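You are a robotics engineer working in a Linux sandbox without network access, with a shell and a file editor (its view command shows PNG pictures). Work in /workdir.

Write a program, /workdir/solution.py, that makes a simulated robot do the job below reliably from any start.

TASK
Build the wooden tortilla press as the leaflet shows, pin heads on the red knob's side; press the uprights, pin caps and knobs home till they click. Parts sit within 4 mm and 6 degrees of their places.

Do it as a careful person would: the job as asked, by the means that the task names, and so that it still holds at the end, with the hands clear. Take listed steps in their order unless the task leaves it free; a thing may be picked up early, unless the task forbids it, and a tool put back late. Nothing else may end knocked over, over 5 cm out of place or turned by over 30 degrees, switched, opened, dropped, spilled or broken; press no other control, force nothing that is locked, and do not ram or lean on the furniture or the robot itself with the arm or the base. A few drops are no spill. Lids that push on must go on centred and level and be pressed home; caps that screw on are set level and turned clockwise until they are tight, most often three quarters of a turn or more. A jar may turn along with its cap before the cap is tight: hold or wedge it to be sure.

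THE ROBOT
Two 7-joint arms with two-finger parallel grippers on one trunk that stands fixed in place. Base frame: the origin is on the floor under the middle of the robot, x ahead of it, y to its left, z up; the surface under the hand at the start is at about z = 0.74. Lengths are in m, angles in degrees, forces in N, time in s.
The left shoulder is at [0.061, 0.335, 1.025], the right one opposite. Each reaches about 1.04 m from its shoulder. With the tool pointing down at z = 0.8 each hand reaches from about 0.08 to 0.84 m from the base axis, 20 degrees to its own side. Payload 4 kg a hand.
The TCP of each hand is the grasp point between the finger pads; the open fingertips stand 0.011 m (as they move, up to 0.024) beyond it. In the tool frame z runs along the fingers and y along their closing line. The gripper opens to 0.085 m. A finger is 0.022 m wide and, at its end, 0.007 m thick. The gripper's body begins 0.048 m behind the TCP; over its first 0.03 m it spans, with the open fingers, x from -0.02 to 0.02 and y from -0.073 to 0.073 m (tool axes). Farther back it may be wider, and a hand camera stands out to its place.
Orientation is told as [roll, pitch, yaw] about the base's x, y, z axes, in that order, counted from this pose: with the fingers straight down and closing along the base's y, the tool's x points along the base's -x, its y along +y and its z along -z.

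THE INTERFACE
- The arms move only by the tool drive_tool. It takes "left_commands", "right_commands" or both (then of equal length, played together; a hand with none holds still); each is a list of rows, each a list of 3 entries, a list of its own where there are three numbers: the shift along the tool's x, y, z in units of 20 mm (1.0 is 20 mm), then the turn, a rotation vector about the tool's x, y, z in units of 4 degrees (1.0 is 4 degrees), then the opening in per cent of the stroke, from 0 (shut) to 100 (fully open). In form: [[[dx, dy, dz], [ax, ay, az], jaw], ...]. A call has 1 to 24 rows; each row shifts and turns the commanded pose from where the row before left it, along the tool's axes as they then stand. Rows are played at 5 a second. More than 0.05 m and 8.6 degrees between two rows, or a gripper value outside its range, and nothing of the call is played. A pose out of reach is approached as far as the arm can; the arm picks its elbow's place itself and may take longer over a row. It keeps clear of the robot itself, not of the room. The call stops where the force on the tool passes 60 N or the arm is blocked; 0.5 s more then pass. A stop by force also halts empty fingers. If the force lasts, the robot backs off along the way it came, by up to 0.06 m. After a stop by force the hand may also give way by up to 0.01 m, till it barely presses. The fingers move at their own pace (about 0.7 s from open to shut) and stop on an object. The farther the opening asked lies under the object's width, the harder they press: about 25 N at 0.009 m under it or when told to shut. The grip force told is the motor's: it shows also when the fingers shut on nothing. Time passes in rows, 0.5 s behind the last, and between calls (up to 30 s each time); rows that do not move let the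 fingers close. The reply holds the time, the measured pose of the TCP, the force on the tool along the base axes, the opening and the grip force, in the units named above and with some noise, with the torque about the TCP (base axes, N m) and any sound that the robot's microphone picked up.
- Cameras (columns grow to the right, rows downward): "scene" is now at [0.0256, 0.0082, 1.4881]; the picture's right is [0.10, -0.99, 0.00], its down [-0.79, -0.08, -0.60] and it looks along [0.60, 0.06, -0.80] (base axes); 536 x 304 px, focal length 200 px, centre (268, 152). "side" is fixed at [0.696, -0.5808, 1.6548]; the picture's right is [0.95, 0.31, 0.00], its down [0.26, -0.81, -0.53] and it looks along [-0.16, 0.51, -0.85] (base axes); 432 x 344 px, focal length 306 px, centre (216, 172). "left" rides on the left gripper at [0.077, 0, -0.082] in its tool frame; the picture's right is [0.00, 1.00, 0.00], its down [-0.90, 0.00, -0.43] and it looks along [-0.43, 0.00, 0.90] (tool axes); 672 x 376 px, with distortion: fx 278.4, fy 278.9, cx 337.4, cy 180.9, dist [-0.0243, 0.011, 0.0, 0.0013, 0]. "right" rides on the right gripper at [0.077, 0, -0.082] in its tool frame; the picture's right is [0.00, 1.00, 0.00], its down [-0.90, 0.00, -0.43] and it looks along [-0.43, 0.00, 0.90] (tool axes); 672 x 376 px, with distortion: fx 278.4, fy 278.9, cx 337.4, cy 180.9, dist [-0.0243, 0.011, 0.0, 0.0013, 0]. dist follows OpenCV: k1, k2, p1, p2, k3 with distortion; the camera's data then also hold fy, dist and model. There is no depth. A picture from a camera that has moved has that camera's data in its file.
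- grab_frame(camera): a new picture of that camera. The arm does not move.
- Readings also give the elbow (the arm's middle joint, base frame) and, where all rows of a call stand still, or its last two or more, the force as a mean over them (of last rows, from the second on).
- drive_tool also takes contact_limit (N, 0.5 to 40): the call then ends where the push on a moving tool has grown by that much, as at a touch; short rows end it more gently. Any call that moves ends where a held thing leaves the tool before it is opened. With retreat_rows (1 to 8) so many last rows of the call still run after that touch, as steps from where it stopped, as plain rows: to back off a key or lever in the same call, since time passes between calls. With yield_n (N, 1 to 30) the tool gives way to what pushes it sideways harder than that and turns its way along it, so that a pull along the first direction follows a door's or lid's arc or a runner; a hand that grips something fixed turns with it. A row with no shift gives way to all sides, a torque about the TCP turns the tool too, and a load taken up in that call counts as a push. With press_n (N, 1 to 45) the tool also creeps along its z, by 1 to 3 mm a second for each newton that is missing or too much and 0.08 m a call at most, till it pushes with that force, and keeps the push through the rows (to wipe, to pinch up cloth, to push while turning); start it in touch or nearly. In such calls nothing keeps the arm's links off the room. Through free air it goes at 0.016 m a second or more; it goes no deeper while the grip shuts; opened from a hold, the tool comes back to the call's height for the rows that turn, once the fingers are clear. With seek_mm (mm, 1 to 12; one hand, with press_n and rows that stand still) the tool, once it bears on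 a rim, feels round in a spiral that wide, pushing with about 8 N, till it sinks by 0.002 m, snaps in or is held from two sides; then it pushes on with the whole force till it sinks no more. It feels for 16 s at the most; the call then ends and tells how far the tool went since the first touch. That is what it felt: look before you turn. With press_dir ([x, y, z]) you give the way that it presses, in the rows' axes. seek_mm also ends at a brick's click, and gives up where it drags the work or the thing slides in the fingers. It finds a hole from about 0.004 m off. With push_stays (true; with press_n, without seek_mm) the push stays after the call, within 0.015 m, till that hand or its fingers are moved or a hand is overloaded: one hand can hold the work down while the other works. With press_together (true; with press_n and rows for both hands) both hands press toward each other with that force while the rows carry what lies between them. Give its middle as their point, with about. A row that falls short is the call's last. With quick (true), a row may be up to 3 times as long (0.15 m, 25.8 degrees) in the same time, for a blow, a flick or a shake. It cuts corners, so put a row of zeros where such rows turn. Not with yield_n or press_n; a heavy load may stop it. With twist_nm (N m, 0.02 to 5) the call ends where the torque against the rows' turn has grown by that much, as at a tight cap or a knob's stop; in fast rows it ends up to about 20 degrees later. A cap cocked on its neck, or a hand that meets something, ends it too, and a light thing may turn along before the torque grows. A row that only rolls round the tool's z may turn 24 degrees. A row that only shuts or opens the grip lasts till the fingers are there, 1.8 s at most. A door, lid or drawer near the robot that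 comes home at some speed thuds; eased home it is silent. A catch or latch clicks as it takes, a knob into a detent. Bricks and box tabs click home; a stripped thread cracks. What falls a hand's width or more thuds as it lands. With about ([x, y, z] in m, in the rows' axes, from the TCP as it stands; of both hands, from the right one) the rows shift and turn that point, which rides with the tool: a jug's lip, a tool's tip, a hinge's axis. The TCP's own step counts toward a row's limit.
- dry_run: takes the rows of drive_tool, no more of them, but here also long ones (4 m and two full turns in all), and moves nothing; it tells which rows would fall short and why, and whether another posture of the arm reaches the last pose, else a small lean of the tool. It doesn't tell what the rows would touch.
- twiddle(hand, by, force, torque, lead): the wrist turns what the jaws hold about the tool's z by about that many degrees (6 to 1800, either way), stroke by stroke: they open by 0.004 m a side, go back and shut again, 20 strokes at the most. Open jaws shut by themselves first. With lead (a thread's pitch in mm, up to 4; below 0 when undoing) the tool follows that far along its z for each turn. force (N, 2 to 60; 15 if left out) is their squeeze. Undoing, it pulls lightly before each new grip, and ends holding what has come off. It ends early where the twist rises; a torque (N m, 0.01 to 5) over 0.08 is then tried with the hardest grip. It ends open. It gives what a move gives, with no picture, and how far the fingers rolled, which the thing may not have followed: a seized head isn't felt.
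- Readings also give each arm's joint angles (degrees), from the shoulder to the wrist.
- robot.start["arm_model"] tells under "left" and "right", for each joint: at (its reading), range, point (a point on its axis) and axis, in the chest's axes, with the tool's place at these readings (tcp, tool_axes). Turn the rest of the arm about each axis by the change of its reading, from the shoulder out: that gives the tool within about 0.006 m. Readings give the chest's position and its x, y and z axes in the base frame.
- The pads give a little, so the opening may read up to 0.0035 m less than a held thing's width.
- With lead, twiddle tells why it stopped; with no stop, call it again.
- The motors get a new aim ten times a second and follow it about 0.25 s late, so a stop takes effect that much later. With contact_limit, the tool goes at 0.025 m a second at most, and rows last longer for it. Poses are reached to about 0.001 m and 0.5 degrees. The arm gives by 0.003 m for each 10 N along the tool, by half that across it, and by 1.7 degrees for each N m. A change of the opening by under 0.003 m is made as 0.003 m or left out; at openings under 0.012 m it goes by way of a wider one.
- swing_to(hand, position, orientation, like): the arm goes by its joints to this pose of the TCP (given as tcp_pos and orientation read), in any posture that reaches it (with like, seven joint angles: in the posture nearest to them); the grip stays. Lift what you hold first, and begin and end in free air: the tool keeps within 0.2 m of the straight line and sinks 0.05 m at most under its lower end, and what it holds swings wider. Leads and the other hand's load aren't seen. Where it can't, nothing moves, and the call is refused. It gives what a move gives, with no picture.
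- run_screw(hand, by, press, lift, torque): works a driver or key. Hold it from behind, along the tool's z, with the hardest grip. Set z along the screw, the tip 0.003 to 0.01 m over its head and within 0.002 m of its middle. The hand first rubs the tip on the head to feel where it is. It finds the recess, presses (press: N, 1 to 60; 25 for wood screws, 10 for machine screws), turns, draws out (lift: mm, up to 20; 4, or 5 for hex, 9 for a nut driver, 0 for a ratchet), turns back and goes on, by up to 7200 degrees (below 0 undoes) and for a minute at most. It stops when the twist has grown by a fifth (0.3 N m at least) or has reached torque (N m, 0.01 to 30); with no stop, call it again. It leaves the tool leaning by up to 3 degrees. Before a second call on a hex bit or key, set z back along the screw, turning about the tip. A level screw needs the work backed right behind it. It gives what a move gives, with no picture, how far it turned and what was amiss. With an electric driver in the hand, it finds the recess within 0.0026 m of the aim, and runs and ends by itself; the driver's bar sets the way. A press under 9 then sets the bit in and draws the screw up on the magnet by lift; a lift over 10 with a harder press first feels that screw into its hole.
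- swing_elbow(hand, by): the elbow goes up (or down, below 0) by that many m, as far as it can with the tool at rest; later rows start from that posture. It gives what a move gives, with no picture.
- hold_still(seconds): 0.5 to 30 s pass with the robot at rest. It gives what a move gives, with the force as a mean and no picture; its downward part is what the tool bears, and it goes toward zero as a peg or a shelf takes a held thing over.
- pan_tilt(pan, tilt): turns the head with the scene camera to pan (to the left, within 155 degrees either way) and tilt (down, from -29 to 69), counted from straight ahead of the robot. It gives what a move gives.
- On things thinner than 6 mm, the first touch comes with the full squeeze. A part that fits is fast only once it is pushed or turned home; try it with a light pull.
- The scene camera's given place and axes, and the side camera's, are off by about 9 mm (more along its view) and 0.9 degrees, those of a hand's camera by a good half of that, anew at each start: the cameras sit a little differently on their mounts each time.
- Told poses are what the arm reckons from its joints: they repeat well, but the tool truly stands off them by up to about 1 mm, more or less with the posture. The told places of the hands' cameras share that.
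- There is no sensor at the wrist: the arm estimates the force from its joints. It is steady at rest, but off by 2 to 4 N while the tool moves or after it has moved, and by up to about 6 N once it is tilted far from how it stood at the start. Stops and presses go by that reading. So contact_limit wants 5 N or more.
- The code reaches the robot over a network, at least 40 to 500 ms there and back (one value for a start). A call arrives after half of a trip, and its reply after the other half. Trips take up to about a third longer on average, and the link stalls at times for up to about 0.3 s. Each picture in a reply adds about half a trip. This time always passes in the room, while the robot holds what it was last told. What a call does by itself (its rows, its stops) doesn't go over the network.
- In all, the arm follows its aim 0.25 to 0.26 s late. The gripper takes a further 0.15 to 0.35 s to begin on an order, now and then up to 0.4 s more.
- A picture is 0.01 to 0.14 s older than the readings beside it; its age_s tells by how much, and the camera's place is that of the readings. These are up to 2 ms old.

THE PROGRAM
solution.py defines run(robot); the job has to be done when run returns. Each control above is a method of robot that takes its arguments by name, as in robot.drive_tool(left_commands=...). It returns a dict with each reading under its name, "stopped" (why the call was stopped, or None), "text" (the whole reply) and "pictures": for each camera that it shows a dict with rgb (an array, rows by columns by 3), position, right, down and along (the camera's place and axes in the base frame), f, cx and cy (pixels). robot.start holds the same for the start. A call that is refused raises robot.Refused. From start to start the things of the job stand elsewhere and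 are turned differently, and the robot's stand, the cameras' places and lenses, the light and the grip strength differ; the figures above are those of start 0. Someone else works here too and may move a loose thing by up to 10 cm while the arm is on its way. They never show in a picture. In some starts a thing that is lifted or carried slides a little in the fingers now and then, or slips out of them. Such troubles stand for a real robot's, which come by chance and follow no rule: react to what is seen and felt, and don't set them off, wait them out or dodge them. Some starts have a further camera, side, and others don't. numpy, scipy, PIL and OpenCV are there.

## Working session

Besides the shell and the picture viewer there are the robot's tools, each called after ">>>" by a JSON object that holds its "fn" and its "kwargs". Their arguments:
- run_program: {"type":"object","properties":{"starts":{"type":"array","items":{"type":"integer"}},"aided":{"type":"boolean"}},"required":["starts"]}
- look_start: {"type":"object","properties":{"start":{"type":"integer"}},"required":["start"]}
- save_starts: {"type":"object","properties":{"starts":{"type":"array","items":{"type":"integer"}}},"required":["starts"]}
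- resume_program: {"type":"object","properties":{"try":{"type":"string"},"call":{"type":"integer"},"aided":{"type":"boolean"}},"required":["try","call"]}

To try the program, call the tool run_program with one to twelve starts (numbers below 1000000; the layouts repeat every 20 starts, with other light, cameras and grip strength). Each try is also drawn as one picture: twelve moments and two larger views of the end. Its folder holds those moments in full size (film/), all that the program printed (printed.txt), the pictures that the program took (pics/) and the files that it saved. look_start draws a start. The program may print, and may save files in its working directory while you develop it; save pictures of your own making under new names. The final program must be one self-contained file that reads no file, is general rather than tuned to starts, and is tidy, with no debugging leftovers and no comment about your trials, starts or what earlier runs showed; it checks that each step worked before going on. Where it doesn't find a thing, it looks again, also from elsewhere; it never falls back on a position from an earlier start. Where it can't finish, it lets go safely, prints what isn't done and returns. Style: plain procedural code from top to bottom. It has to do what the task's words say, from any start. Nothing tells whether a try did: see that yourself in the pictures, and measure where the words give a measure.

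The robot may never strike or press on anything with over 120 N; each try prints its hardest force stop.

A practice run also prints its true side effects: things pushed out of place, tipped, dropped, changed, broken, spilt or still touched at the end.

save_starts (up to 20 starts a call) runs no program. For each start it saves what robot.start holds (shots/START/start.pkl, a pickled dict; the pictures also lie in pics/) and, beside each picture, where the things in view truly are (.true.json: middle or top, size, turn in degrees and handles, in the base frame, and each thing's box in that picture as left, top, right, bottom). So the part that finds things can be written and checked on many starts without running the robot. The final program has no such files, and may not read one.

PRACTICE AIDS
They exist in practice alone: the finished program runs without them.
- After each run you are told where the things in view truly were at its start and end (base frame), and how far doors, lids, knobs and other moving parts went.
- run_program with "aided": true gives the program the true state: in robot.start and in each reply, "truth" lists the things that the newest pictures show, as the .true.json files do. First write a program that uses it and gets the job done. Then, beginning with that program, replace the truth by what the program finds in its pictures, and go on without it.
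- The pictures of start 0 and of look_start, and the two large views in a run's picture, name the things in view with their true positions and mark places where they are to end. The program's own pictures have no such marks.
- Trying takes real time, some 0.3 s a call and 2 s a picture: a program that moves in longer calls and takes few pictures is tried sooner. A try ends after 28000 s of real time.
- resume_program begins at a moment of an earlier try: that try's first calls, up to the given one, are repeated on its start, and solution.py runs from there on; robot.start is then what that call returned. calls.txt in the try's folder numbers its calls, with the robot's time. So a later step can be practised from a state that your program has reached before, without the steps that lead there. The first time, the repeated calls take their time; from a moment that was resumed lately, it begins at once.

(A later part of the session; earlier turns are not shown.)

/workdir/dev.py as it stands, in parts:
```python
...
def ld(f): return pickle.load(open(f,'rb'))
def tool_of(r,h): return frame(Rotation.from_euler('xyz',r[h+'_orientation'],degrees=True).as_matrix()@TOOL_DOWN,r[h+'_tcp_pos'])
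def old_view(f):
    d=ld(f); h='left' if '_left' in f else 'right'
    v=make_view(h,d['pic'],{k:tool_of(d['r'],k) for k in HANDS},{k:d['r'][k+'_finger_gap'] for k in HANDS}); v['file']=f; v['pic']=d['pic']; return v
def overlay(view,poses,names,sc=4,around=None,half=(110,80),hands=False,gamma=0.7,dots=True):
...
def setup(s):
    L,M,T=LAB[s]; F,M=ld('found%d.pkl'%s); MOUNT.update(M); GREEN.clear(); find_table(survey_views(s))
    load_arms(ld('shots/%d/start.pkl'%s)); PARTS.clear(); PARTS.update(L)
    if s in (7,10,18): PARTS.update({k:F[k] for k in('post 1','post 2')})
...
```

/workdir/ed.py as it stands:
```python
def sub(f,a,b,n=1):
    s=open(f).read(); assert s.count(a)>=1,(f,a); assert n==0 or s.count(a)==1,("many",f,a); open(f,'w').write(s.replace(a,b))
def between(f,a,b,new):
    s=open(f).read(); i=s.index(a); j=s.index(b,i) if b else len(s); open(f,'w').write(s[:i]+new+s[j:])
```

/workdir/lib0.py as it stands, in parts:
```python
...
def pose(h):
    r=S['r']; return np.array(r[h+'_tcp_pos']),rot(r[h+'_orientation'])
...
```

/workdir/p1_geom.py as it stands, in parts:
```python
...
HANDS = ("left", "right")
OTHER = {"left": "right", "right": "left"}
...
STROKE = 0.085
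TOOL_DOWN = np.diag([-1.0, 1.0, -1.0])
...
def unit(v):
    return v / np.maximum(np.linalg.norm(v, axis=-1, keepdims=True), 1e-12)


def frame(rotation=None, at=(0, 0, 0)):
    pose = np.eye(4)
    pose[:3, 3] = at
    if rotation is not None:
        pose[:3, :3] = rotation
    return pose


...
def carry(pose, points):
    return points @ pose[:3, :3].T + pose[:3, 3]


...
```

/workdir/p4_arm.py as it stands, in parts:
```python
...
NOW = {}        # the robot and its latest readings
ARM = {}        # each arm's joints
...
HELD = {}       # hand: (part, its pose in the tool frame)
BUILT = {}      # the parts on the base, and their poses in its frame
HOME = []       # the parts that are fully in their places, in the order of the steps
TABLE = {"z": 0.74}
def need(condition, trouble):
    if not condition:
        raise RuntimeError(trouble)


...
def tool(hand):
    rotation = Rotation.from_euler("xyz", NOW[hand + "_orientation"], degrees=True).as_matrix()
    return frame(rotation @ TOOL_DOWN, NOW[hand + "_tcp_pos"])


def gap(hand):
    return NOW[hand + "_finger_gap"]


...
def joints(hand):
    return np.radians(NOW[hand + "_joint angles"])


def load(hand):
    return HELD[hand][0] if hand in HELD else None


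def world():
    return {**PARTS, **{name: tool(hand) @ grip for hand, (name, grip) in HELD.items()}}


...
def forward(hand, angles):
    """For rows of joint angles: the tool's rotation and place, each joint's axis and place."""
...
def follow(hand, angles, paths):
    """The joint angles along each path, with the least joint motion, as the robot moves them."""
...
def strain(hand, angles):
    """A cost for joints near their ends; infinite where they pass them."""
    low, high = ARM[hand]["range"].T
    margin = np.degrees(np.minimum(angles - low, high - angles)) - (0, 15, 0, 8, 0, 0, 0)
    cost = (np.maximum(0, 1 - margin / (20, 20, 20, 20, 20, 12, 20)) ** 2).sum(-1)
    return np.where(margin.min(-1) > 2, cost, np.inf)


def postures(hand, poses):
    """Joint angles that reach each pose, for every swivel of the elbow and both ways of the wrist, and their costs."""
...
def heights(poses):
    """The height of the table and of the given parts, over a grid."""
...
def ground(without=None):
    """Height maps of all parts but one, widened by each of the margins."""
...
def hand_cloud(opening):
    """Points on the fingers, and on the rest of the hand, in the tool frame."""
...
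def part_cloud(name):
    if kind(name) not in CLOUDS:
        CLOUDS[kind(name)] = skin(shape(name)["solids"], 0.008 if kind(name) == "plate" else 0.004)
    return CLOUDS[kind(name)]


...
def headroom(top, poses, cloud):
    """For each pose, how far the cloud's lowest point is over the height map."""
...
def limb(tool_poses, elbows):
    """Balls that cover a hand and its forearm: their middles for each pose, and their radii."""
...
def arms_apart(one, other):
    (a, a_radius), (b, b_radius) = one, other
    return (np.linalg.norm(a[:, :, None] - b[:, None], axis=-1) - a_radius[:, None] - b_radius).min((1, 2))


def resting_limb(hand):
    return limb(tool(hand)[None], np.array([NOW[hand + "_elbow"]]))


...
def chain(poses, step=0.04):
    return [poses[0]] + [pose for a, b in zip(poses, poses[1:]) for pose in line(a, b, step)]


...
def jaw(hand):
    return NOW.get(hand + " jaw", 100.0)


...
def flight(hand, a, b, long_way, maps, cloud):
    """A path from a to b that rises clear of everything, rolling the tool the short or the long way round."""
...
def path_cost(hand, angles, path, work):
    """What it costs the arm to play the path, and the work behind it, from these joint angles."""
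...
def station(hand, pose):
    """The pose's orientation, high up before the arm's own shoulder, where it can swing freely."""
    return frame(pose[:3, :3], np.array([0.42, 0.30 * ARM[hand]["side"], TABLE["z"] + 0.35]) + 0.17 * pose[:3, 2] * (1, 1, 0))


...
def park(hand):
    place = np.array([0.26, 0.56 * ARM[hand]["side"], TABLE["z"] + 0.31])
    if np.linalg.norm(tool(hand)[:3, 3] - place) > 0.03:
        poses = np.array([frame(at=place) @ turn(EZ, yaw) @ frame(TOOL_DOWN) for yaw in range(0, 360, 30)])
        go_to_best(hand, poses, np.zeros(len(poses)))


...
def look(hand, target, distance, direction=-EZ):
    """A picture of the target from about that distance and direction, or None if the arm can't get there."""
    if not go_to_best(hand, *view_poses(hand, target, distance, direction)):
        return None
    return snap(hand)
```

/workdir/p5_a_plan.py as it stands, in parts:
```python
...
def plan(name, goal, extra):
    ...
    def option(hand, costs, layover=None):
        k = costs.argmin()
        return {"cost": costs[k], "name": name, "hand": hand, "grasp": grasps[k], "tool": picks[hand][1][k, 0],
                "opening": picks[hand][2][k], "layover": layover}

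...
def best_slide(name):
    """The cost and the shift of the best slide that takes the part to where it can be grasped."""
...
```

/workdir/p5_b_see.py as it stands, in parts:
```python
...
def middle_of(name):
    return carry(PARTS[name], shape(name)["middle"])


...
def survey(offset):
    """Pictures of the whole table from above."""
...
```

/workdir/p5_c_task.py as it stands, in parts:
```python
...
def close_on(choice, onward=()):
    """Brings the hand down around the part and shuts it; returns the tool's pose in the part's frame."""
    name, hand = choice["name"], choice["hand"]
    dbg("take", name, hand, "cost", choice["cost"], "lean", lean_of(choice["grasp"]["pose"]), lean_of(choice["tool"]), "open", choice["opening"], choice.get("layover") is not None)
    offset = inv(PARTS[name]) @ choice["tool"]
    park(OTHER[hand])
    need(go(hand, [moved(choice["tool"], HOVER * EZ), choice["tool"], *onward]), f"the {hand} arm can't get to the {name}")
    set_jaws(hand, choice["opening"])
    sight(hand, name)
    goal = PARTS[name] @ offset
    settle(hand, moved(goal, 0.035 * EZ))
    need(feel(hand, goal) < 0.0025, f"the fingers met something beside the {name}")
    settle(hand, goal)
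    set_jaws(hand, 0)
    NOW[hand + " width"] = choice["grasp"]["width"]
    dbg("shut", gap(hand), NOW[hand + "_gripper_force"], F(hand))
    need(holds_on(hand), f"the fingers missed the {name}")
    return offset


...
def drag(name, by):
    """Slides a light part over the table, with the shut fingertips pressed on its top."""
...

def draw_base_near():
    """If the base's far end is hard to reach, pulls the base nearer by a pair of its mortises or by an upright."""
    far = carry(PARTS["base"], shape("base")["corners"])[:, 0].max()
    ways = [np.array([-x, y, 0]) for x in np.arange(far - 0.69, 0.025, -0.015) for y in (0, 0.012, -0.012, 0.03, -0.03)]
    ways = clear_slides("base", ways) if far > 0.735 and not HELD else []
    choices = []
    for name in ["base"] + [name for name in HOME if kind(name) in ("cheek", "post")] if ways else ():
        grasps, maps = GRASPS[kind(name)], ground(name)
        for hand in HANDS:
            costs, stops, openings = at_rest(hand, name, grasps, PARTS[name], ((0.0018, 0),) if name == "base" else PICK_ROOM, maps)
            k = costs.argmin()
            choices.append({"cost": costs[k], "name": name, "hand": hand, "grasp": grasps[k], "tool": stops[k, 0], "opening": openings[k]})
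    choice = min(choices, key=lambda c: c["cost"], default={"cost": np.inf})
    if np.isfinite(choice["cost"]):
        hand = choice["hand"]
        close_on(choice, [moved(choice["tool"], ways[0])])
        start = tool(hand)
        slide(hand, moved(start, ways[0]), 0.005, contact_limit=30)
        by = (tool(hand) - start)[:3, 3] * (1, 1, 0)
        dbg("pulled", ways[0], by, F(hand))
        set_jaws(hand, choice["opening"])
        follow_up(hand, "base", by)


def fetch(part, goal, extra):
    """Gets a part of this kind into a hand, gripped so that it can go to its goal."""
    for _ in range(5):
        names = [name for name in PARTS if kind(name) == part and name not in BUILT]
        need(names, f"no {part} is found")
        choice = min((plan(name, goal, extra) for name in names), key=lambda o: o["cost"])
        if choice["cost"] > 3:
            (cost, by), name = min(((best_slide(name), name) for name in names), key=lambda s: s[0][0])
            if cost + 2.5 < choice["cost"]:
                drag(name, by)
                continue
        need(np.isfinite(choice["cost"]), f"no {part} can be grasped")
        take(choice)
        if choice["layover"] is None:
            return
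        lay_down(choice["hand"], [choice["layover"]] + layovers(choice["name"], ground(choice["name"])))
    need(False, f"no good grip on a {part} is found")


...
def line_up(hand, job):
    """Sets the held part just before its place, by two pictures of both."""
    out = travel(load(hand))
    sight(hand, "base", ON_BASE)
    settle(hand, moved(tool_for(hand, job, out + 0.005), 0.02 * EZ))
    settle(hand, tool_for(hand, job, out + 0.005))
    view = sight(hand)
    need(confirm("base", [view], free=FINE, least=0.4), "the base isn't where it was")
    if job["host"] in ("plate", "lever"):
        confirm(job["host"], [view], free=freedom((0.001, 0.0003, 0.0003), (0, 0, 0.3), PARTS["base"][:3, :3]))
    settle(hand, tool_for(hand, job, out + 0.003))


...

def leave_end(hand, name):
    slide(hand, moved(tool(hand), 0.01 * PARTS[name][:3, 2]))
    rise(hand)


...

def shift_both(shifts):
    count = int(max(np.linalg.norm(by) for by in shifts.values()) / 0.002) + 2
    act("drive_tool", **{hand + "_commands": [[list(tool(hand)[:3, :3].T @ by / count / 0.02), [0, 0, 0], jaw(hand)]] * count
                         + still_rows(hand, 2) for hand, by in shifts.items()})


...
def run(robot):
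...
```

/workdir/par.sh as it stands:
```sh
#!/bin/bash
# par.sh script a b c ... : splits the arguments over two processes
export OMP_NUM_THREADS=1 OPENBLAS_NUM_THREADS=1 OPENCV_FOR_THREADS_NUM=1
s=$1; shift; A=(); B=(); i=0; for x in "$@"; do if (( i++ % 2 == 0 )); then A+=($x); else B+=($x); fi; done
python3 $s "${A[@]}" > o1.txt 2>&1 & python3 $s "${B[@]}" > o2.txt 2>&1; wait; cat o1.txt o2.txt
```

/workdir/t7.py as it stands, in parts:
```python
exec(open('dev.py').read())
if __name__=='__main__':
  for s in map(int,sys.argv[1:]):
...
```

```bash
cd /workdir; cat > lg.sh <<'E'
#!/bin/bash
# lg.sh run [from-call] [width] [all] : condensed log
awk -v f=${2:-0} '{c=substr($1,2)+0; if (c>=f) print}' runs/$1/log.txt | grep -v -E "^\S+ \S+ found|CHECKPOINT" | sed -E 's/\["stopped in row ([0-9]+) \((\w+) hand\): the force on the tool changed by as much as was asked[^"]*"/[touch \1/; s/drive_tool //; s/array//g; s/  +/ /g; s/\[ /[/g' | awk -v all=${4:-0} 'all==1 || !(($3=="confirm" || $3=="grip") && match($0,/ 0\.[6-9][0-9]* \[/)) && $3!="sight" && $3!="shut" && $3!="swing_to" && $3!="eased"' | cut -c1-${3:-220}
E
./lg.sh 016_start1 0 170; echo; ./lg.sh 016_start4 0 170
```

```text
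[0 0s/1] start
[31 38s/5] confirm base 0.5076 [0.5 0.1]
[31 38s/6] confirm block 0.4892 [0.7 0. ]
[69 122s/46] STEP 0 cheek
[69 122s/46] take base right cost 0.0006 lean 0 0 open 0.059 False
[84 166s/47] pulled [-0.0746 0. 0. ] [-0.0738 0.0001 -0. ] [4.4 -0.2 2.8]
[89 172s/48] take cheek 1 right cost 2.383 lean 90 0 open 0.05 True
[116 209s/50] take cheek 1 left cost 0.2532 lean 30 60 open 0.05 False
[118 214s/50] TROUBLE the left arm can't get to the cheek 1
[146 244s/54] STEP 0 cheek
[146 244s/54] take cheek 1 left cost 0.2546 lean 30 60 open 0.05 False
[148 250s/55] TROUBLE the left arm can't get to the cheek 1
[178 287s/60] STEP 0 cheek
[178 287s/60] take cheek 1 left cost 0.2566 lean 30 60 open 0.05 False
[180 294s/61] TROUBLE the left arm can't get to the cheek 1
[210 336s/65] STEP 0 cheek
[210 336s/65] take cheek 1 left cost 0.2543 lean 30 60 open 0.05 False
[212 342s/66] TROUBLE the left arm can't get to the cheek 1

[0 0s/1] start
[33 50s/5] confirm base 0.2699 [0.5 0.1]
[33 50s/11] confirm lever 0.5825 [0.3 0.1]
[72 136s/45] STEP 0 cheek
[72 136s/45] take base right cost 0.0006 lean 0 0 open 0.035 False
[90 188s/46] pulled [-0.0464 0. 0. ] [-0.0465 0.0001 0. ] [-0.4 -1.6 -0.5]
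[95 196s/47] take cheek 2 right cost 0.0013 lean 15 15 open 0.05 False
[110 216s/47] bring cheek 2 0.0007 0.044 15
[114 224s/48] grip cheek 2 0.5725 [-0.1 -0.1 0. ] [-0. 0.3 -0. ]
[124 236s/48] {'contact_limit': 7} [touch 3]
[124 236s/48] felt [0.4 -0.2 14.7] [0. -0.1] [-1. 1.5 -0.1]
[125 238s/48] pressed [0.4 -0.1 -0.4] [0.2 -0.2] [-4.7 -0.2 10.3]
[126 239s/48] felt [0.4 -0.1 -0.4] [0. 0.1] [-4.1 -2.4 10.9]
[127 242s/48] {'press_n': 36} ['heard: snap']
[127 242s/48] pressed home [-2.1 0.9 -2.1] [0.9 -0.2] [-8.9 -5.7 35.6]
[132 248s/48] sits cheek 2 [-0. 0.1 0.1] [0. 0.] cheek 2 err [0.2 -0.2 0.8] tilt 0/0
[132 248s/48] STEP 1 cheek
[132 248s/49] take cheek 1 right cost 1.3498 lean 90 0 open 0.05 True
[149 278s/50] {'contact_limit': 5} [touch 5]
[153 282s/50] take cheek 1 right cost 0.2771 lean 52 38 open 0.05 False
[166 299s/51] bring cheek 1 0.0165 0.044 52
[180 318s/52] {'contact_limit': 7} [touch 4]
[180 318s/52] felt [-0.1 -0.1 16.4] [0.6 0.1] [1. 1.1 -0.5]
[181 320s/52] pressed [-0.2 0.2 0.9] [0.6 -0.2] [-1.9 -0.7 10.4]
[182 321s/52] felt [-0.4 0.3 0.9] [0.1 -0.2] [-2.6 -1.4 12.4]
[183 323s/52] {'press_n': 36} ['heard: snap']
[183 323s/52] pressed home [-0.8 0.3 -1.3] [1.3 -0.1] [-8.7 -3.6 36.6]
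[188 330s/52] sits cheek 1 [0.1 0. 0.3] [-0. 0.] cheek 1 err [0.6 -1.1 0.5] tilt 0/0
[188 330s/52] STEP 2 plate
[188 330s/52] take plate left cost 0.0014 lean 0 0 open 0.038 False
[206 357s/53] bring plate 0.0006 0.032 0
[210 362s/54] grip plate 0.4241 [0.1 -0. 1.1] [-0. 1.3 -0. ]
[222 380s/55] felt [-0.3 0.6 -0.2] [-0.1 0. 0. ] [0.4 1.1 -3.9]
[227 386s/55] sits plate [-0. 0.2 -0.2] [-0.1 0.1 0.1] plate err [0.7 0.8 0.5] tilt 0/0
[227 386s/55] STEP 3 long pin
[227 386s/56] take long pin right cost 0.8747 lean 75 75 open 0.036 False
[247 422s/57] bring long pin 0.8006 0.03 33
[263 448s/58] felt [0.3 -0.4 10. ] [0. -0.1] [-0.7 2.8 -1.2]
[268 454s/59] sits long pin [0.6 0.1 10. ] [0.1 -0.3] long pin err [1.1 -0.4 -0.1] tilt 90/90
[272 464s/59] poke long pin right 52 0.9806
[277 470s/59] pushed [0. 0. -0.3] [0. -0.] [-0.5 0.4 -2. ]
[282 475s/60] sits long pin [0.4 0.2 0.4] [0. 0.] long pin err [0.5 -0.5 0.1] tilt 90/90
[282 475s/60] STEP 4 cap
[282 475s/73] drag cap 2 [-0.0065 0.0241 0. ]
[285 495s/74] poke cap 2 right 0 0.0007
[289 499s/74] {'contact_limit': 5} [touch 3]
[295 507s/91] drag cap 2 [0.0177 0.0177 0. ]
[298 531s/91] poke cap 2 right 0 0.0007
[302 535s/91] {'contact_limit': 5} [touch 3]
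[308 542s/92] confirm cap 2 0.1452 [11.4 0. ]
[308 542s/92] TROUBLE the cap 2 didn't slide as it should
[341 594s/97] confirm cap 2 0.0574 [1.3 0.2]
[341 594s/98] STEP 3 long pin
[346 615s/98] poke long pin right 52 0.9806
[353 623s/99] pushed [0. 0. 0.2] [0. 0.] [-1.3 1.8 1.1]
[358 628s/99] sits long pin [0.5 0.2 0.4] [0. 0.1] long pin err [0.6 -0.2 1.2] tilt 90/90
[358 628s/99] STEP 4 cap
[358 628s/113] drag cap 2 [0.0177 0.0177 0. ]
[361 648s/113] poke cap 2 right 0 0.0007
[365 652s/113] {'contact_limit': 5} [touch 3]
[371 659s/114] confirm cap 2 0.0072 [3.8 0. ]
[371 659s/114] TROUBLE the cap 2 didn't slide as it should
[402 699s/118] confirm cap 2 0.0243 [1.5 0.1]
[402 699s/119] STEP 3 long pin
[405 709s/119] poke long pin right 52 0.9806
[411 715s/119] pushed [0. 0. -0.3] [0. -0.] [-0.1 1.1 -0.1]
[416 720s/119] sits long pin [0.3 0.3 0.3] [0. -0.] long pin err [0.8 -0.2 1.6] tilt 90/90
[416 720s/119] STEP 4 cap
[416 720s/127] drag cap 1 [0.0241 0.0065 0. ]
[419 733s/127] poke cap 1 right 0 0.0007
[423 737s/127] {'contact_limit': 5} [touch 4]
[429 745s/134] drag cap 1 [0.0241 0.0065 0. ]
[432 756s/134] poke cap 1 right 0 0.0007
[436 761s/135] {'contact_limit': 5} [touch 4]
[442 768s/135] confirm cap 1 0.3932 [9.8 0. ]
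[442 768s/135] TROUBLE the cap 1 didn't slide as it should
[473 808s/138] confirm block 0.3697 [9. 1.]
[473 808s/139] confirm post 2 0.3431 [5.8 1.8]
[473 808s/139] confirm short pin 0.1499 [4.7 0.4]
[473 808s/139] confirm cap 1 0.0679 [1.3 0.1]
[473 808s/140] confirm red knob 0.1171 [5.1 0.2]
[473 808s/140] confirm green knob 0.1231 [0.8 0.1]
[473 808s/145] STEP 3 long pin
[476 824s/146] poke long pin right 52 0.9806
[483 831s/146] pushed [-0. -0. -0.2] [-0. 0.] [0. -1.3 0.1]
[488 836s/146] sits long pin [-0.6 0.5 0.4] [0.1 -0. ] long pin err [0.9 -1.2 1.5] tilt 90/90
[488 836s/146] STEP 4 cap
[488 836s/153] drag cap 1 [0.0241 0.0065 0. ]
[491 850s/154] poke cap 1 right 0 0.0006
[495 854s/154] {'contact_limit': 5} [touch 3]
[501 861s/161] drag cap 1 [0.0241 0.0065 0. ]
[505 878s/161] poke cap 1 right 0 0.0006
[509 882s/161] {'contact_limit': 5} [touch 3]
[515 890s/168] drag cap 1 [0.0241 0.0065 0. ]
[518 903s/168] poke cap 1 right 0 0.0006
[522 907s/168] {'contact_limit': 5} [touch 3]
[528 915s/169] confirm cap 1 0.0312 [9. 0.]
[528 915s/169] TROUBLE the cap 1 didn't slide as it should
```

```bash
cd /workdir && cat > fake.py <<'E'
"""offline kinematic stand-in: tests the planning only"""
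import sys,time,traceback
exec(open('dev.py').read())
VERB='-v' in sys.argv
class Refused(Exception): pass
class Fake:
    Refused=Refused
    def __init__(s,start):
        s.start=start; s.q={h:np.radians(start[h+'_joint angles']) for h in HANDS}; s.jaw={h:100. for h in HANDS}; s.t=0; s.calls=0; s.swings=0; s.loaded_swings=0; s.notes=[]; s.low=9
        s.pose={h:s.fk(h) for h in HANDS}
    def fk(s,h):
        R,p,_,_=forward(h,s.q[h][None]); return frame(R[0],p[0])
    def reply(s):
        r={'stopped':None,'text':'','clock':s.t,'pictures':{}}
        for h in HANDS:
            P=s.pose[h]; r[h+'_tcp_pos']=list(P[:3,3]); r[h+'_orientation']=list(Rotation.from_matrix(P[:3,:3]@TOOL_DOWN).as_euler('xyz',degrees=True))
            r[h+'_joint angles']=list(np.degrees(s.q[h])); r[h+'_elbow']=list(forward(h,s.q[h][None])[3][0,3]); r[h+'_force']=[0,0,0]; r[h+'_gripper_force']=0
            r[h+'_finger_gap']=max(s.jaw[h]/100*STROKE, NOW.get(h+' width',0) if h in HELD or s.__dict__.get('grab')==h else 0)
        return r
    def drive_tool(s,left_commands=None,right_commands=None,**o):
        s.calls+=1
        for h,rows in (('left',left_commands),('right',right_commands)):
            if not rows: continue
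            assert len(rows)<=24
            path=[]; P=s.pose[h]
            for d,a,j in rows:
                if np.linalg.norm(d)*.02>.05 or np.linalg.norm(a)*4>8.6: raise Refused('row too long')
                P=P@frame(Rotation.from_rotvec(np.radians(np.array(a)*4.)).as_matrix(),np.array(d)*.02); path.append(P); s.jaw[h]=j
            tr=follow(h,s.q[h][None],np.array(path)[None])[0]
            lo,hi=ARM[h]['range'].T; ok=((tr>lo)&(tr<hi)).all(1)
            if not ok.all():
                s.notes.append('short %s in %s'%(h,[f.name for f in traceback.extract_stack()][-6:-3]))
                k=np.argmin(ok)
                if k: s.q[h]=tr[k-1]; s.pose[h]=path[k-1]
            else: s.q[h]=tr[-1]; s.pose[h]=P
            if any(np.linalg.norm(r[0])>0 for r in rows):
                st=[f.name for f in traceback.extract_stack()]
                if not any(n in st for n in ('feel','drag','shift_both','draw_base_near','leave_end')):
                    top=heights({n:p for n,p in world().items() if n!=load(h)}); g=s.reply()[h+'_finger_gap']
                    hr=headroom(top,np.array(path),np.vstack(hand_cloud(g))).min()
                    if hr<0: s.notes.append('hit %.0f %s in %s'%(hr*1000,h,st[-7:-3]))
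        s.t+=len(left_commands or right_commands)*.2+.8
        r=s.reply()
        if o.get('press_n',0)>30 or (left_commands and right_commands): r['text']='heard: snap'
        return r
    def dry_run(s,**k): s.calls+=1; return {}
    def swing_to(s,hand,position,orientation,like):
        s.q[hand]=np.radians(like); s.pose[hand]=s.fk(hand); s.t+=6; s.calls+=1; s.swings+=1; s.loaded_swings+=hand in HELD; return s.reply()
def dbg(*a):
    if VERB and a[0] not in('felt','shut','sits','pressed home','pushed','squeeze','eased','start') or a[0] in('TROUBLE','drag'): print('   ',*[np.round(x,3) if isinstance(x,(np.ndarray,float)) else x for x in a])
    if a[0]=='take': STAT.append('%s%s:%.1f%s'%(a[2][0],a[1].split()[0][:2] if 'knob' in a[1] or 'pin' in a[1] else a[1][:2],a[4],'L' if a[-1] else ''))
    if a[0]=='drag': STAT.append('DRAG')
def checkpoint(*a,**k): pass
def rel(*a): return ''
def F(h): return ''
def truth_of(n): return ''
def lean_of(p): return round(float(np.degrees(np.arccos(np.clip(-p[2,2],-1,1)))))
def dev_start(r,steps): return 'start'
def snap(hand): return {'id':0}
def confirm(*a,**k): return True
def check_grip(*a): return True
def holds_on(h): return True
def take_stock(o): survey(o)
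def get_bearings(o):
    survey(o)
    for hand in HANDS[::-1]:
        park(OTHER[hand]); side=ARM[hand]['side']
        for x,y in ((0.8, 0), (0.1, -0.8 * side), (-0.3, 0.2 * side), (0.4, 0.6 * side)): look(hand, middle_of("base"), 0.25, unit(np.array([x, y, -1.0])))
MOST_TROUBLES=3
def trial(s,change=None):
    global STAT
    STAT=[]; setup(s); HELD.clear(); BUILT.clear(); HOME.clear(); NOW.clear()
    if change: change()
    st=ld('shots/%d/start.pkl'%s); r=Fake(st); st={**st,**r.reply()}; r.start=st; t=time.time(); print('START',s,end=' ',flush=True)
    run(r); print('  t=%.0f cpu=%.0f calls=%d swings=%d/%d'%(r.t,time.time()-t,r.calls,r.swings,r.loaded_swings),' '.join(STAT),*sorted(set(r.notes)),sep=' | ',flush=True); return r
if __name__=='__main__':
    for s in [int(a) for a in sys.argv[1:] if a[0]!='-']: trial(s)
E
python3 - <<'E'
import os; os.chdir('/workdir')
from ed import *
between('p5_c_task.py','        if choice["cost"] > 3:','        need(np.isfinite(choice["cost"])','''        if choice["pick"] > 2.5:
            (cost, by), name = min(((best_slide(name), name) for name in names), key=lambda s: s[0][0])
            if cost + 2 < choice["pick"]:
                drag(name, by)
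                continue
''')
sub('p5_a_plan.py','''        return {"cost": costs[k], "name": name, "hand": hand,''','''        return {"cost": costs[k], "pick": min(s.min() for s in starts.values()), "name": name, "hand": hand,''')
E
python3 fake.py 1 -v 2>&1 | tail -30
```

```text
    bring cap 2 0.801 0.03 47
Trouble: no hand can get to the long pin
    TROUBLE no hand can get to the long pin
    STEP 3 long pin
    sight 0  
    poke long pin left 60 0.943
    sight 0  
    sight 0  
    STEP 4 cap
    take cap 2 left cost 2.229 lean 60 60 open 0.036 False
    sight 0  
    sight 0  
    bring cap 2 0.801 0.03 41
Trouble: no hand can get to the long pin
    TROUBLE no hand can get to the long pin
    STEP 3 long pin
    sight 0  
    poke long pin left 60 0.943
    sight 0  
    sight 0  
    STEP 4 cap
    take cap 2 left cost 2.229 lean 60 60 open 0.036 False
    sight 0  
    sight 0  
    bring cap 2 0.801 0.03 41
Trouble: no hand can get to the long pin
    TROUBLE no hand can get to the long pin
    sight 0  
Not done: cap, red knob, post, post, lever, short pin, cap, green knob
  t=583 cpu=29 calls=288 swings=12/2 | rba:0.0 rch:2.7L rch:0.2 DRAG rch:2.1L lch:0.3 lpl:0.0 rlo:0.9 lca:2.3 lca:2.2 lca:2.2 | hit -3 right in ['leave', 'release', 'rise', 'slide']
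```

```bash
cd /workdir && time ./par.sh fake.py $(seq 0 19) | grep -v "^Trouble" | cut -c1-330
```

```text
START 0     drag post 2 [0.025 0.    0.   ]
The press is built.
  t=692 cpu=24 calls=354 swings=11/4 | lba:0.0 rch:0.2 lch:0.7 lpl:0.0 rlo:1.0 lca:2.1 rre:0.0 rpo:0.0 DRAG rpo:1.4L rpo:0.2 rle:0.2 rsh:0.8 lca:1.9 rgr:0.0 | hit -11 left in ['leave', 'release', 'rise', 'slide'] | hit -7 right in ['leave', 'release', 'rise', 'slide'] | short right in ['close_on', 'go', 'swing']
START 2     drag cheek 2 [0.023 0.039 0.   ]
    drag cheek 1 [-0.018  0.018  0.   ]
    drag post 1 [0.022 0.012 0.   ]
The press is built.
  t=772 cpu=18 calls=410 swings=7/2 | lba:0.0 DRAG rch:1.4L lch:0.2 DRAG rch:1.8L rch:0.3 lpl:0.1 rlo:0.9 lca:3.2 rre:0.0 rpo:1.7L rpo:0.2 DRAG rpo:2.0L rpo:0.3 rle:0.0 rsh:0.8 lca:1.9 rgr:0.0 | hit -1 left in ['leave', 'release', 'rise', 'slide'] | hit -12 left in ['leave', 'release', 'rise', 'slide'] | hit -7 right in ['leave'
START 4 Trouble: the cap 1 isn't fully in its place
    TROUBLE the cap 1 isn't fully in its place
    TROUBLE no hand can get to the long pin
    TROUBLE the cap 1 isn't fully in its place
Not done: cap, red knob, post, post, lever, short pin, cap, green knob
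  t=548 cpu=18 calls=290 swings=8/0 | rba:0.0 rch:0.0 rch:1.4L rch:0.3 lpl:0.0 rlo:0.9 rca:4.9L rca:3.4 rca:5.3 rca:3.5 | hit -4 right in ['leave', 'release', 'rise', 'slide']
START 6 Trouble: the left arm can't get to the cheek 2
    TROUBLE the left arm can't get to the cheek 2
    TROUBLE the left arm can't get to the cheek 2
    TROUBLE the left arm can't get to the cheek 2
Not done: cheek, plate, long pin, cap, red knob, post, post, lever, short pin, cap, green knob
  t=230 cpu=6 calls=125 swings=2/0 | rba:0.0 rch:2.1 rch:1.8L lch:0.3 lch:0.3 lch:0.3
START 8     drag cheek 1 [0.043 0.012 0.   ]
    TROUBLE no hand can get to the long pin
    TROUBLE no hand can get to the long pin
    TROUBLE no hand can get to the long pin
Not done: cap, red knob, post, post, lever, short pin, cap, green knob
  t=545 cpu=21 calls=274 swings=7/1 | rch:1.7L rch:0.4 DRAG rch:1.3L rch:0.3 lpl:0.0 rlo:0.9 lca:2.2 lca:2.2 lca:2.2 | hit -4 right in ['leave', 'release', 'rise', 'slide']
START 10 Trouble: no post can be grasped
    TROUBLE no post can be grasped
    TROUBLE no post can be grasped
    TROUBLE no post can be grasped
Not done: post, lever, short pin, cap, green knob
  t=477 cpu=14 calls=259 swings=4/0 | rch:1.3L rch:0.2 rch:3.4L rch:0.2 lpl:0.1 rlo:0.9 lca:1.6 rre:0.0 rpo:0.0 | hit -5 right in ['leave', 'release', 'rise', 'slide'] | short right in ['close_on', 'go', 'swing']
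START 12 Trouble: the left arm can't get to the green knob
    TROUBLE the left arm can't get to the green knob
    TROUBLE the left arm can't get to the green knob
    TROUBLE the left arm can't get to the green knob
Not done: green knob
  t=660 cpu=17 calls=357 swings=3/1 | lch:0.0 rch:2.1L rch:0.2 lpl:0.0 rlo:1.2 lca:2.4 lre:0.0 rpo:0.0 lpo:3.1L lpo:0.3 lle:0.0 lsh:0.8 lca:1.9 lgr:0.0 lgr:0.0 lgr:0.0 | hit -1 left in ['leave', 'release', 'rise', 'slide']
START 14     drag cheek 1 [ 0.022 -0.013  0.   ]
    drag cheek 2 [0.025 0.    0.   ]
The press is built.
  t=683 cpu=15 calls=357 swings=8/2 | DRAG rch:0.4 DRAG rch:1.3 lpl:0.0 rlo:0.9 lca:2.4 lre:0.0 rpo:0.0 rpo:1.8L lpo:0.4 rle:0.0 lsh:0.8 lca:2.0 rgr:0.0 | hit -1 right in ['leave', 'release', 'rise', 'slide'] | short right in ['<genexpr>', 'go', 'swing']
START 16     drag cheek 2 [ 0.023 -0.039  0.   ]
The press is built.
  t=722 cpu=15 calls=378 swings=10/3 | rba:0.0 rch:1.7L rch:0.2 DRAG rch:1.3L rch:0.2 lpl:0.0 rlo:0.9 lca:2.2 rre:0.0 rpo:0.0 rpo:1.9L lpo:0.3 rle:0.0 rsh:0.8 lca:1.9 rgr:0.0 | hit -11 left in ['leave', 'release', 'rise', 'slide'] | hit -4 right in ['leave', 'release', 'rise', 'slide'] | hit -8 right in ['leave', 'release', 'ris
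START 18     drag cheek 1 [0.006 0.024 0.   ]
    drag cheek 2 [0.045 0.    0.   ]
    TROUBLE no post can be grasped
    TROUBLE no post can be grasped
    TROUBLE no post can be grasped
Not done: post, lever, short pin, cap, green knob
  t=496 cpu=14 calls=261 swings=6/1 | DRAG rch:1.5 DRAG lch:1.3 lpl:0.0 rlo:1.0 lca:2.1 lre:0.0 rpo:0.0 | short right in ['<genexpr>', 'go', 'swing']
START 1     drag cheek 2 [-0.013 -0.022  0.   ]
    TROUBLE no hand can get to the long pin
    TROUBLE no hand can get to the long pin
    TROUBLE no hand can get to the long pin
Not done: cap, red knob, post, post, lever, short pin, cap, green knob
  t=583 cpu=29 calls=288 swings=12/2 | rba:0.0 rch:2.7L rch:0.2 DRAG rch:2.1L lch:0.3 lpl:0.0 rlo:0.9 lca:2.3 lca:2.2 lca:2.2 | hit -3 right in ['leave', 'release', 'rise', 'slide']
START 3     drag cheek 1 [0.024 0.006 0.   ]
    drag post 2 [0.025 0.    0.   ]
The press is built.
  t=621 cpu=16 calls=330 swings=8/1 | rch:0.0 DRAG rch:1.6 lpl:0.0 rlo:0.9 lca:2.2 rre:0.0 rpo:0.0 DRAG rpo:0.6 rle:0.0 rsh:0.8 rca:1.9 rgr:0.0 | hit -3 right in ['leave', 'release', 'rise', 'slide']
START 5 Trouble: the left arm can't get to the short pin
    TROUBLE the left arm can't get to the short pin
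    TROUBLE the left arm can't get to the short pin
    TROUBLE the left arm can't get to the short pin
Not done: short pin, cap, green knob
  t=552 cpu=14 calls=297 swings=6/2 | rch:1.0L rch:0.0 rch:1.6L rch:0.2 lpl:0.0 rlo:0.9 lca:2.1 lre:0.0 rpo:0.0 rpo:1.9 rle:0.0 lsh:0.8 lsh:0.8 lsh:0.8 | hit -5 right in ['leave', 'release', 'rise', 'slide'] | short right in ['close_on', 'go', 'swing']
START 7     drag post 2 [0.045 0.    0.   ]
    TROUBLE the left arm can't get to the short pin
    TROUBLE the left arm can't get to the short pin
    TROUBLE the left arm can't get to the short pin
Not done: short pin, cap, green knob
  t=565 cpu=15 calls=309 swings=4/0 | rch:1.3L rch:0.2 rch:1.9L rch:0.2 lpl:0.0 rlo:0.9 lca:2.2 lre:0.0 rpo:0.0 DRAG lpo:1.3 rle:0.0 lsh:0.8 lsh:0.8 lsh:0.8 | hit -4 right in ['leave', 'release', 'rise', 'slide'] | short left in ['close_on', 'go', 'swing']
START 9     drag cheek 2 [0.024 0.006 0.   ]
    drag cheek 1 [0.043 0.012 0.   ]
    TROUBLE the left arm can't get to the short pin
    TROUBLE the left arm can't get to the short pin
    TROUBLE the left arm can't get to the short pin
Not done: short pin, cap, green knob
  t=600 cpu=15 calls=319 swings=3/2 | DRAG rch:1.2 DRAG rch:1.4L lch:0.4 lpl:0.1 rlo:1.2 lca:2.1 lre:0.0 rpo:0.0 rpo:2.1L rpo:0.3 rle:0.2 lsh:0.8 lsh:0.8 lsh:0.8 | hit -2 right in ['leave', 'release', 'rise', 'slide']
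START 11     drag cheek 2 [-0.022  0.012  0.   ]
    TROUBLE no hand can get to the short pin
    TROUBLE no hand can get to the short pin
    TROUBLE no hand can get to the short pin
Not done: cap, green knob
  t=799 cpu=28 calls=417 swings=9/2 | lch:0.0 DRAG rch:1.2 lpl:0.0 rlo:0.9 lca:2.1 lre:0.0 rpo:1.3L rpo:0.3 rpo:2.6L lpo:0.5 rle:0.0 lsh:0.8 rca:2.0 rca:2.0 rca:2.0 | hit -20 left in ['leave', 'release', 'rise', 'slide'] | hit -5 right in ['leave', 'release', 'rise', 'slide'] | short left in ['close_on', 'go', 'swing']
START 13     drag post 1 [0.013 0.022 0.   ]
    TROUBLE the right arm can't get to the place of the post 1
    TROUBLE the right arm can't get to the place of the post 1
    TROUBLE the right arm can't get to the place of the post 1
Not done: post, lever, short pin, cap, green knob
  t=536 cpu=13 calls=286 swings=4/1 | rch:0.6 rch:3.6L lch:0.3 lpl:0.0 rlo:0.9 lca:2.1 lre:0.0 rpo:1.5L rpo:0.3 DRAG rpo:0.9
START 15 The press is built.
  t=702 cpu=15 calls=361 swings=11/3 | rch:0.0 rch:1.3L rch:0.2 lpl:0.0 rlo:0.9 lca:2.1 lre:0.0 rpo:2.3L rpo:0.2 rpo:3.5L rpo:0.3 rle:0.0 rsh:0.8 lca:1.9 rgr:0.0 | hit -7 right in ['leave', 'release', 'rise', 'slide'] | short right in ['<genexpr>', 'go', 'swing'] | short right in ['close_on', 'go', 'swing']
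START 17     drag post 2 [0.   0.07 0.  ]
The press is built.
  t=615 cpu=13 calls=337 swings=1/1 | lba:0.0 lch:1.7L lch:0.2 lch:0.6 lpl:0.0 llo:1.1 rca:2.2 lre:0.0 rpo:0.1 DRAG rpo:1.5 lle:0.4 lsh:0.8 rca:1.9 rgr:0.0 | hit -5 left in ['leave', 'release', 'rise', 'slide']
START 19     drag cheek 1 [0.039 0.022 0.   ]
The press is built.
  t=698 cpu=16 calls=367 swings=5/2 | lba:0.0 rch:1.7L lch:0.3 DRAG rch:0.3 lpl:0.0 rlo:0.9 rca:2.7 rre:0.0 rpo:1.0 rpo:2.1L lpo:0.3 rle:0.0 rsh:0.8 rca:1.9 rgr:0.0 | hit -2 right in ['leave', 'release', 'rise', 'slide'] | short right in ['survey', 'go', 'swing']
real	3m4.758s
user	5m51.106s
sys	0m1.956s
```

```bash
cd /workdir && cat > t15.py <<'E'
import sys
A=sys.argv[1:]; sys.argv=sys.argv[:1]
exec(open('fake.py').read().split("if __name__")[0])
_go=go
class Stop(Exception): pass
def go(hand,poses,maps=None):
    ok=_go(hand,poses,maps)
    st=[f.name for f in traceback.extract_stack()]
    if not ok and st[-2] in ('close_on','<genexpr>') and 'go_to_best' not in st:
        maps=maps or ground(load(hand))
        cloud = np.vstack(hand_cloud(gap(hand)) + ((carry(HELD[hand][1], part_cloud(HELD[hand][0])),) if hand in HELD else ()))
        work=chain(list(poses),.02); print('FAIL',hand,work[0][:3,3],work[0][:3,2],work[0][:3,0],'now',tool(hand)[:3,3],np.degrees(joints(hand)).round(), 'other',tool(OTHER[hand])[:3,3],NOW[OTHER[hand]+'_elbow'])
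        a,c=postures(hand,work[-1][None]); print(np.degrees(a[0,c[0].argmin()]).round(),c.min())
        for lw in (False,True):
            p=flight(hand,tool(hand),work[0],lw,maps,cloud)
            if p is None: print('no flight'); continue
            P=np.array(p+work); tr=follow(hand,joints(hand)[None],P[None])[0]; s=strain(hand,tr); el=forward(hand,tr)[3][:,3]
            print(lw,len(p),'strain bad at',np.flatnonzero(np.isinf(s))[:3],np.degrees(tr[np.argmax(np.isinf(s))]).round(),'room',arms_apart(limb(P,el),resting_limb(OTHER[hand])).min().round(3),'elbow',el[:,2].min().round(2))
        there=station(hand,work[0]); back=flight(hand,work[0],there,False,maps,cloud); print('station',there[:3,3],back is None)
        seeds=a[0][[k for k in np.argsort(c[0])[:8] if np.isfinite(c[0,k])]]
        T=follow(hand,seeds,np.array([work[::-1]+back]*len(seeds)))
        for t in T[:3]:
            s=strain(hand,t); print('  seed',np.degrees(t[0]).round(),np.flatnonzero(np.isinf(s))[:2],len(t),np.degrees(t[np.argmax(np.isinf(s))]).round(),np.degrees(t[-1]).round(),path_cost(hand,t[-1],back[::-1],work))
        raise Stop
    return ok
for s in A:
    try: trial(int(s))
    except Stop: pass
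print(TABLE['outline'].min(0),TABLE['outline'].max(0))
E
./par.sh t15.py 6 12 5 13 7 9 | cut -c1-260
```

```text
START 6 FAIL left [ 0.4528 -0.085   0.8128] [ 0.866 -0.    -0.5  ] [ 0.5   -0.     0.866] now [0.26 0.56 1.05] [-35.  -0.  15. 106.   0.  74.  79.] other [ 0.26 -0.56  1.05] [np.float64(-0.04264032561741052), np.float64(-0.6260713187055735), np.float64(1.30597
[  46.   71.  -41.  107.  115.   92. -156.] 0.041305883075418284
False 22 strain bad at [6 7 8] [-23. -15. -13. 137. -11.  38.  38.] room 0.363 elbow 1.07
True 46 strain bad at [13 14 15] [-10. -15.   1. 136.  -5.  41. 146.] room 0.361 elbow 1.2
station [0.5672 0.3    1.09  ] False
  seed [  46.   72.  -41.  106.  115.   92. -156.] [11 12] 19 [   6.   33.  -54.  135.  115.   70. -143.] [ -51.    2.  -58.  128.  142.   12. -144.] inf
  seed [  52.   68.  -32.  106.  111.   83. -159.] [11 12] 19 [  17.   27.  -37.  135.  116.   61. -148.] [ -20.    1.  -27.  129.  147.   11. -150.] inf
  seed [  42.   77.  -50.  106.  120.  100. -152.] [12 13] 19 [ -11.   38.  -72.  136.  115.   77. -134.] [ -67.   27.  -97.  128.  110.   42. -103.] inf
START 5 FAIL left [ 0.4584 -0.3495  0.8814] [ 0.9653 -0.0337 -0.2588] [ 0.2587 -0.009   0.9659] now [0.26 0.56 1.05] [  93.    1.  147.  107.   -0.   74. -126.] other [ 0.26 -0.56  1.05] [np.float64(0.05762669136189212), np.float64(-0.335269068330549), np.floa
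[  75.   83.  -20.   43.  101.   81. -121.] 0.0006018646040832583
False 29 strain bad at [7 8 9] [  98.   43.  146.  135.  -42.   73. -168.] room 0.151 elbow 0.84
True 29 strain bad at [7 8 9] [118.  33. 148. 135. -34.  59. -82.] room 0.151 elbow 0.93
station [0.5841 0.2943 1.09  ] False
  seed [  75.   83.  -20.   42.  101.   81. -121.] [18 19] 25 [  31.   24.  -16.  137.  131.   66. -160.] [  -0.    9.   -7.  140.  173.   45. -175.] inf
  seed [  78.   82.  -10.   42.   92.   77. -122.] [18 19] 25 [  43.   23.   -1.  137.  132.   61. -165.] [  13.    9.    8.  140.  176.   44. -179.] inf
  seed [  73.   85.  -30.   42.  110.   85. -120.] [18 19] 25 [  19.   27.  -32.  137.  129.   72. -155.] [ -16.   11.  -26.  140.  169.   45. -169.] inf
START 7     drag post 2 [0.045 0.    0.   ]
FAIL left [ 0.4554 -0.345   0.8814] [ 0.9659  0.     -0.2588] [0.2588 0.     0.9659] now [0.26 0.56 1.05] [102.   1. 156. 106.  -0.  74.  54.] other [ 0.26 -0.56  1.05] [np.float64(-0.05406853577102305), np.float64(-0.5463656488957298), np.float64(1.3673937192
[  76.   83.  -20.   40.  100.   83. -120.] 0.0006018644897873547
False 28 strain bad at [7 8 9] [116.  36. 147. 136. -36.  60.  47.] room 0.15 elbow 0.89
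True 51 strain bad at [14 15 16] [137.  28. 152. 136. -25.  49. 136.] room 0.15 elbow 1.05
station [0.5842 0.3    1.09  ] False
  seed [  76.   84.  -20.   40.  100.   83. -120.] [18 19] 25 [  32.   24.  -16.  136.  128.   67. -159.] [   1.    9.   -7.  140.  168.   45. -173.] inf
  seed [  79.   83.  -10.   40.   91.   79. -121.] [18 19] 25 [  44.   23.   -1.  137.  129.   62. -164.] [  15.    9.    8.  140.  171.   44. -177.] inf
  seed [  74.   85.  -30.   39.  109.   87. -119.] [18 19] 25 [  20.   27.  -32.  136.  126.   73. -154.] [ -15.   11.  -26.  139.  165.   46. -167.] inf
[ 0.278 -0.502  0.74 ] [0.922 0.794 0.74 ]
START 12 FAIL left [ 0.4427 -0.2633  0.8454] [ 0.933   0.25   -0.2588] [0.25   0.067  0.9659] now [0.4723 0.1637 0.8858] [ -9.  57.  12. 103. -69.  92. -31.] other [ 0.26 -0.56  1.05] [np.float64(0.053946416000926506), np.float64(-0.33871206292389916), np.floa
[  76.   87.  -20.   39.   92.   95. -126.] 0.0006018644189103725
False 31 strain bad at [ 8  9 10] [   8.   38.    6.  136. -113.   68.   28.] room 0.139 elbow 1.05
True 38 strain bad at [11 12 13] [  14.   34.   10.  137. -117.   67.  -77.] room 0.131 elbow 1.06
station [0.5786 0.3425 1.09  ] False
  seed [  76.   87.  -19.   39.   92.   94. -126.] [19 20] 25 [  29.   24.  -17.  136.  115.   71. -157.] [   8.   11.   -9.  138.  138.   50. -158.] inf
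  seed [  79.   86.  -10.   39.   83.   91. -126.] [19 20] 25 [  41.   22.   -1.  136.  116.   65. -160.] [  22.   10.    7.  138.  140.   48. -161.] inf
  seed [  74.   89.  -29.   38.  102.   98. -126.] [19 20] 25 [  16.   27.  -34.  135.  114.   78. -153.] [  -9.   12.  -28.  138.  136.   54. -153.] inf
START 13     drag post 1 [0.013 0.022 0.   ]
FAIL right [0.3686 0.0245 0.8636] [ 0.0224 -0.7877 -0.6157] [ 0.0175 -0.6154  0.788 ] now [ 0.5981 -0.152   0.8167] [ -4.  81. -57.  31.  26. 106. -54.] other [0.26 0.56 1.05] [np.float64(0.07569186009712298), np.float64(0.3202666950534464), np.float64(1.44576
[  63.   71.    0.   49.   23.  107. -154.] 0.05236136351905085
False 22 strain bad at [16 17 18] [  46.   60.  -29.   50.   38.  117. -148.] room 0.194 elbow 1.12
True 47 strain bad at [20 21 22] [ 10.  67. -72.  49.  50. 115.  39.] room 0.194 elbow 1.04
station [ 0.4238 -0.4339  1.09  ] False
  seed [  63.   71.    0.   49.   23.  107. -154.] [7 8] 26 [  63.   61.    1.   46.   25.  119. -148.] [  29.   15.   10.  104.   47.   84. -122.] inf
  seed [  67.   71.   11.   49.   16.  105. -150.] [7 8] 26 [  67.   61.   12.   46.   18.  117. -144.] [  40.   15.   24.  105.   44.   82. -120.] inf
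  seed [  71.   72.   21.   50.    8.  105. -145.] [7 8] 26 [  71.   62.   23.   46.   12.  116. -139.] [  50.   16.   37.  105.   42.   79. -116.] inf
START 9     drag cheek 2 [0.024 0.006 0.   ]
    drag cheek 1 [0.043 0.012 0.   ]
FAIL left [ 0.4047 -0.262   0.8814] [ 0.9448  0.2008 -0.2588] [0.2532 0.0538 0.9659] now [0.26 0.56 1.05] [ -2.  -1.  47. 107.   1.  74.  19.] other [ 0.26 -0.56  1.05] [np.float64(0.049071255240324296), np.float64(-0.3431573200683599), np.float64(1.4454733714
[  78.   80.  -20.   51.   91.   96. -131.] 0.0006018644188723141
False 26 strain bad at [7 8 9] [  5. -20. -13. 136.  10.  43. -48.] room 0.179 elbow 0.64
True 48 strain bad at [13 14 15] [ -18.  -23.  -20.  135.   -3.   45. -132.] room 0.179 elbow 0.85
station [0.5806 0.3341 1.09  ] False
  seed [  78.   80.  -20.   50.   91.   96. -131.] [18 19] 24 [  31.   22.  -16.  137.  116.   69. -157.] [   8.   10.   -7.  139.  144.   49. -160.] inf
  seed [  82.   79.  -10.   50.   83.   91. -130.] [17 18] 24 [  48.   24.   -2.  135.  112.   67. -160.] [  22.   10.    8.  139.  146.   47. -164.] inf
  seed [  75.   82.  -30.   50.  100.  101. -130.] [18 19] 24 [  18.   25.  -33.  137.  116.   77. -153.] [  -9.   12.  -27.  138.  141.   52. -156.] inf
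[ 0.226 -0.394  0.74 ] [0.934 0.794 0.74 ]
```

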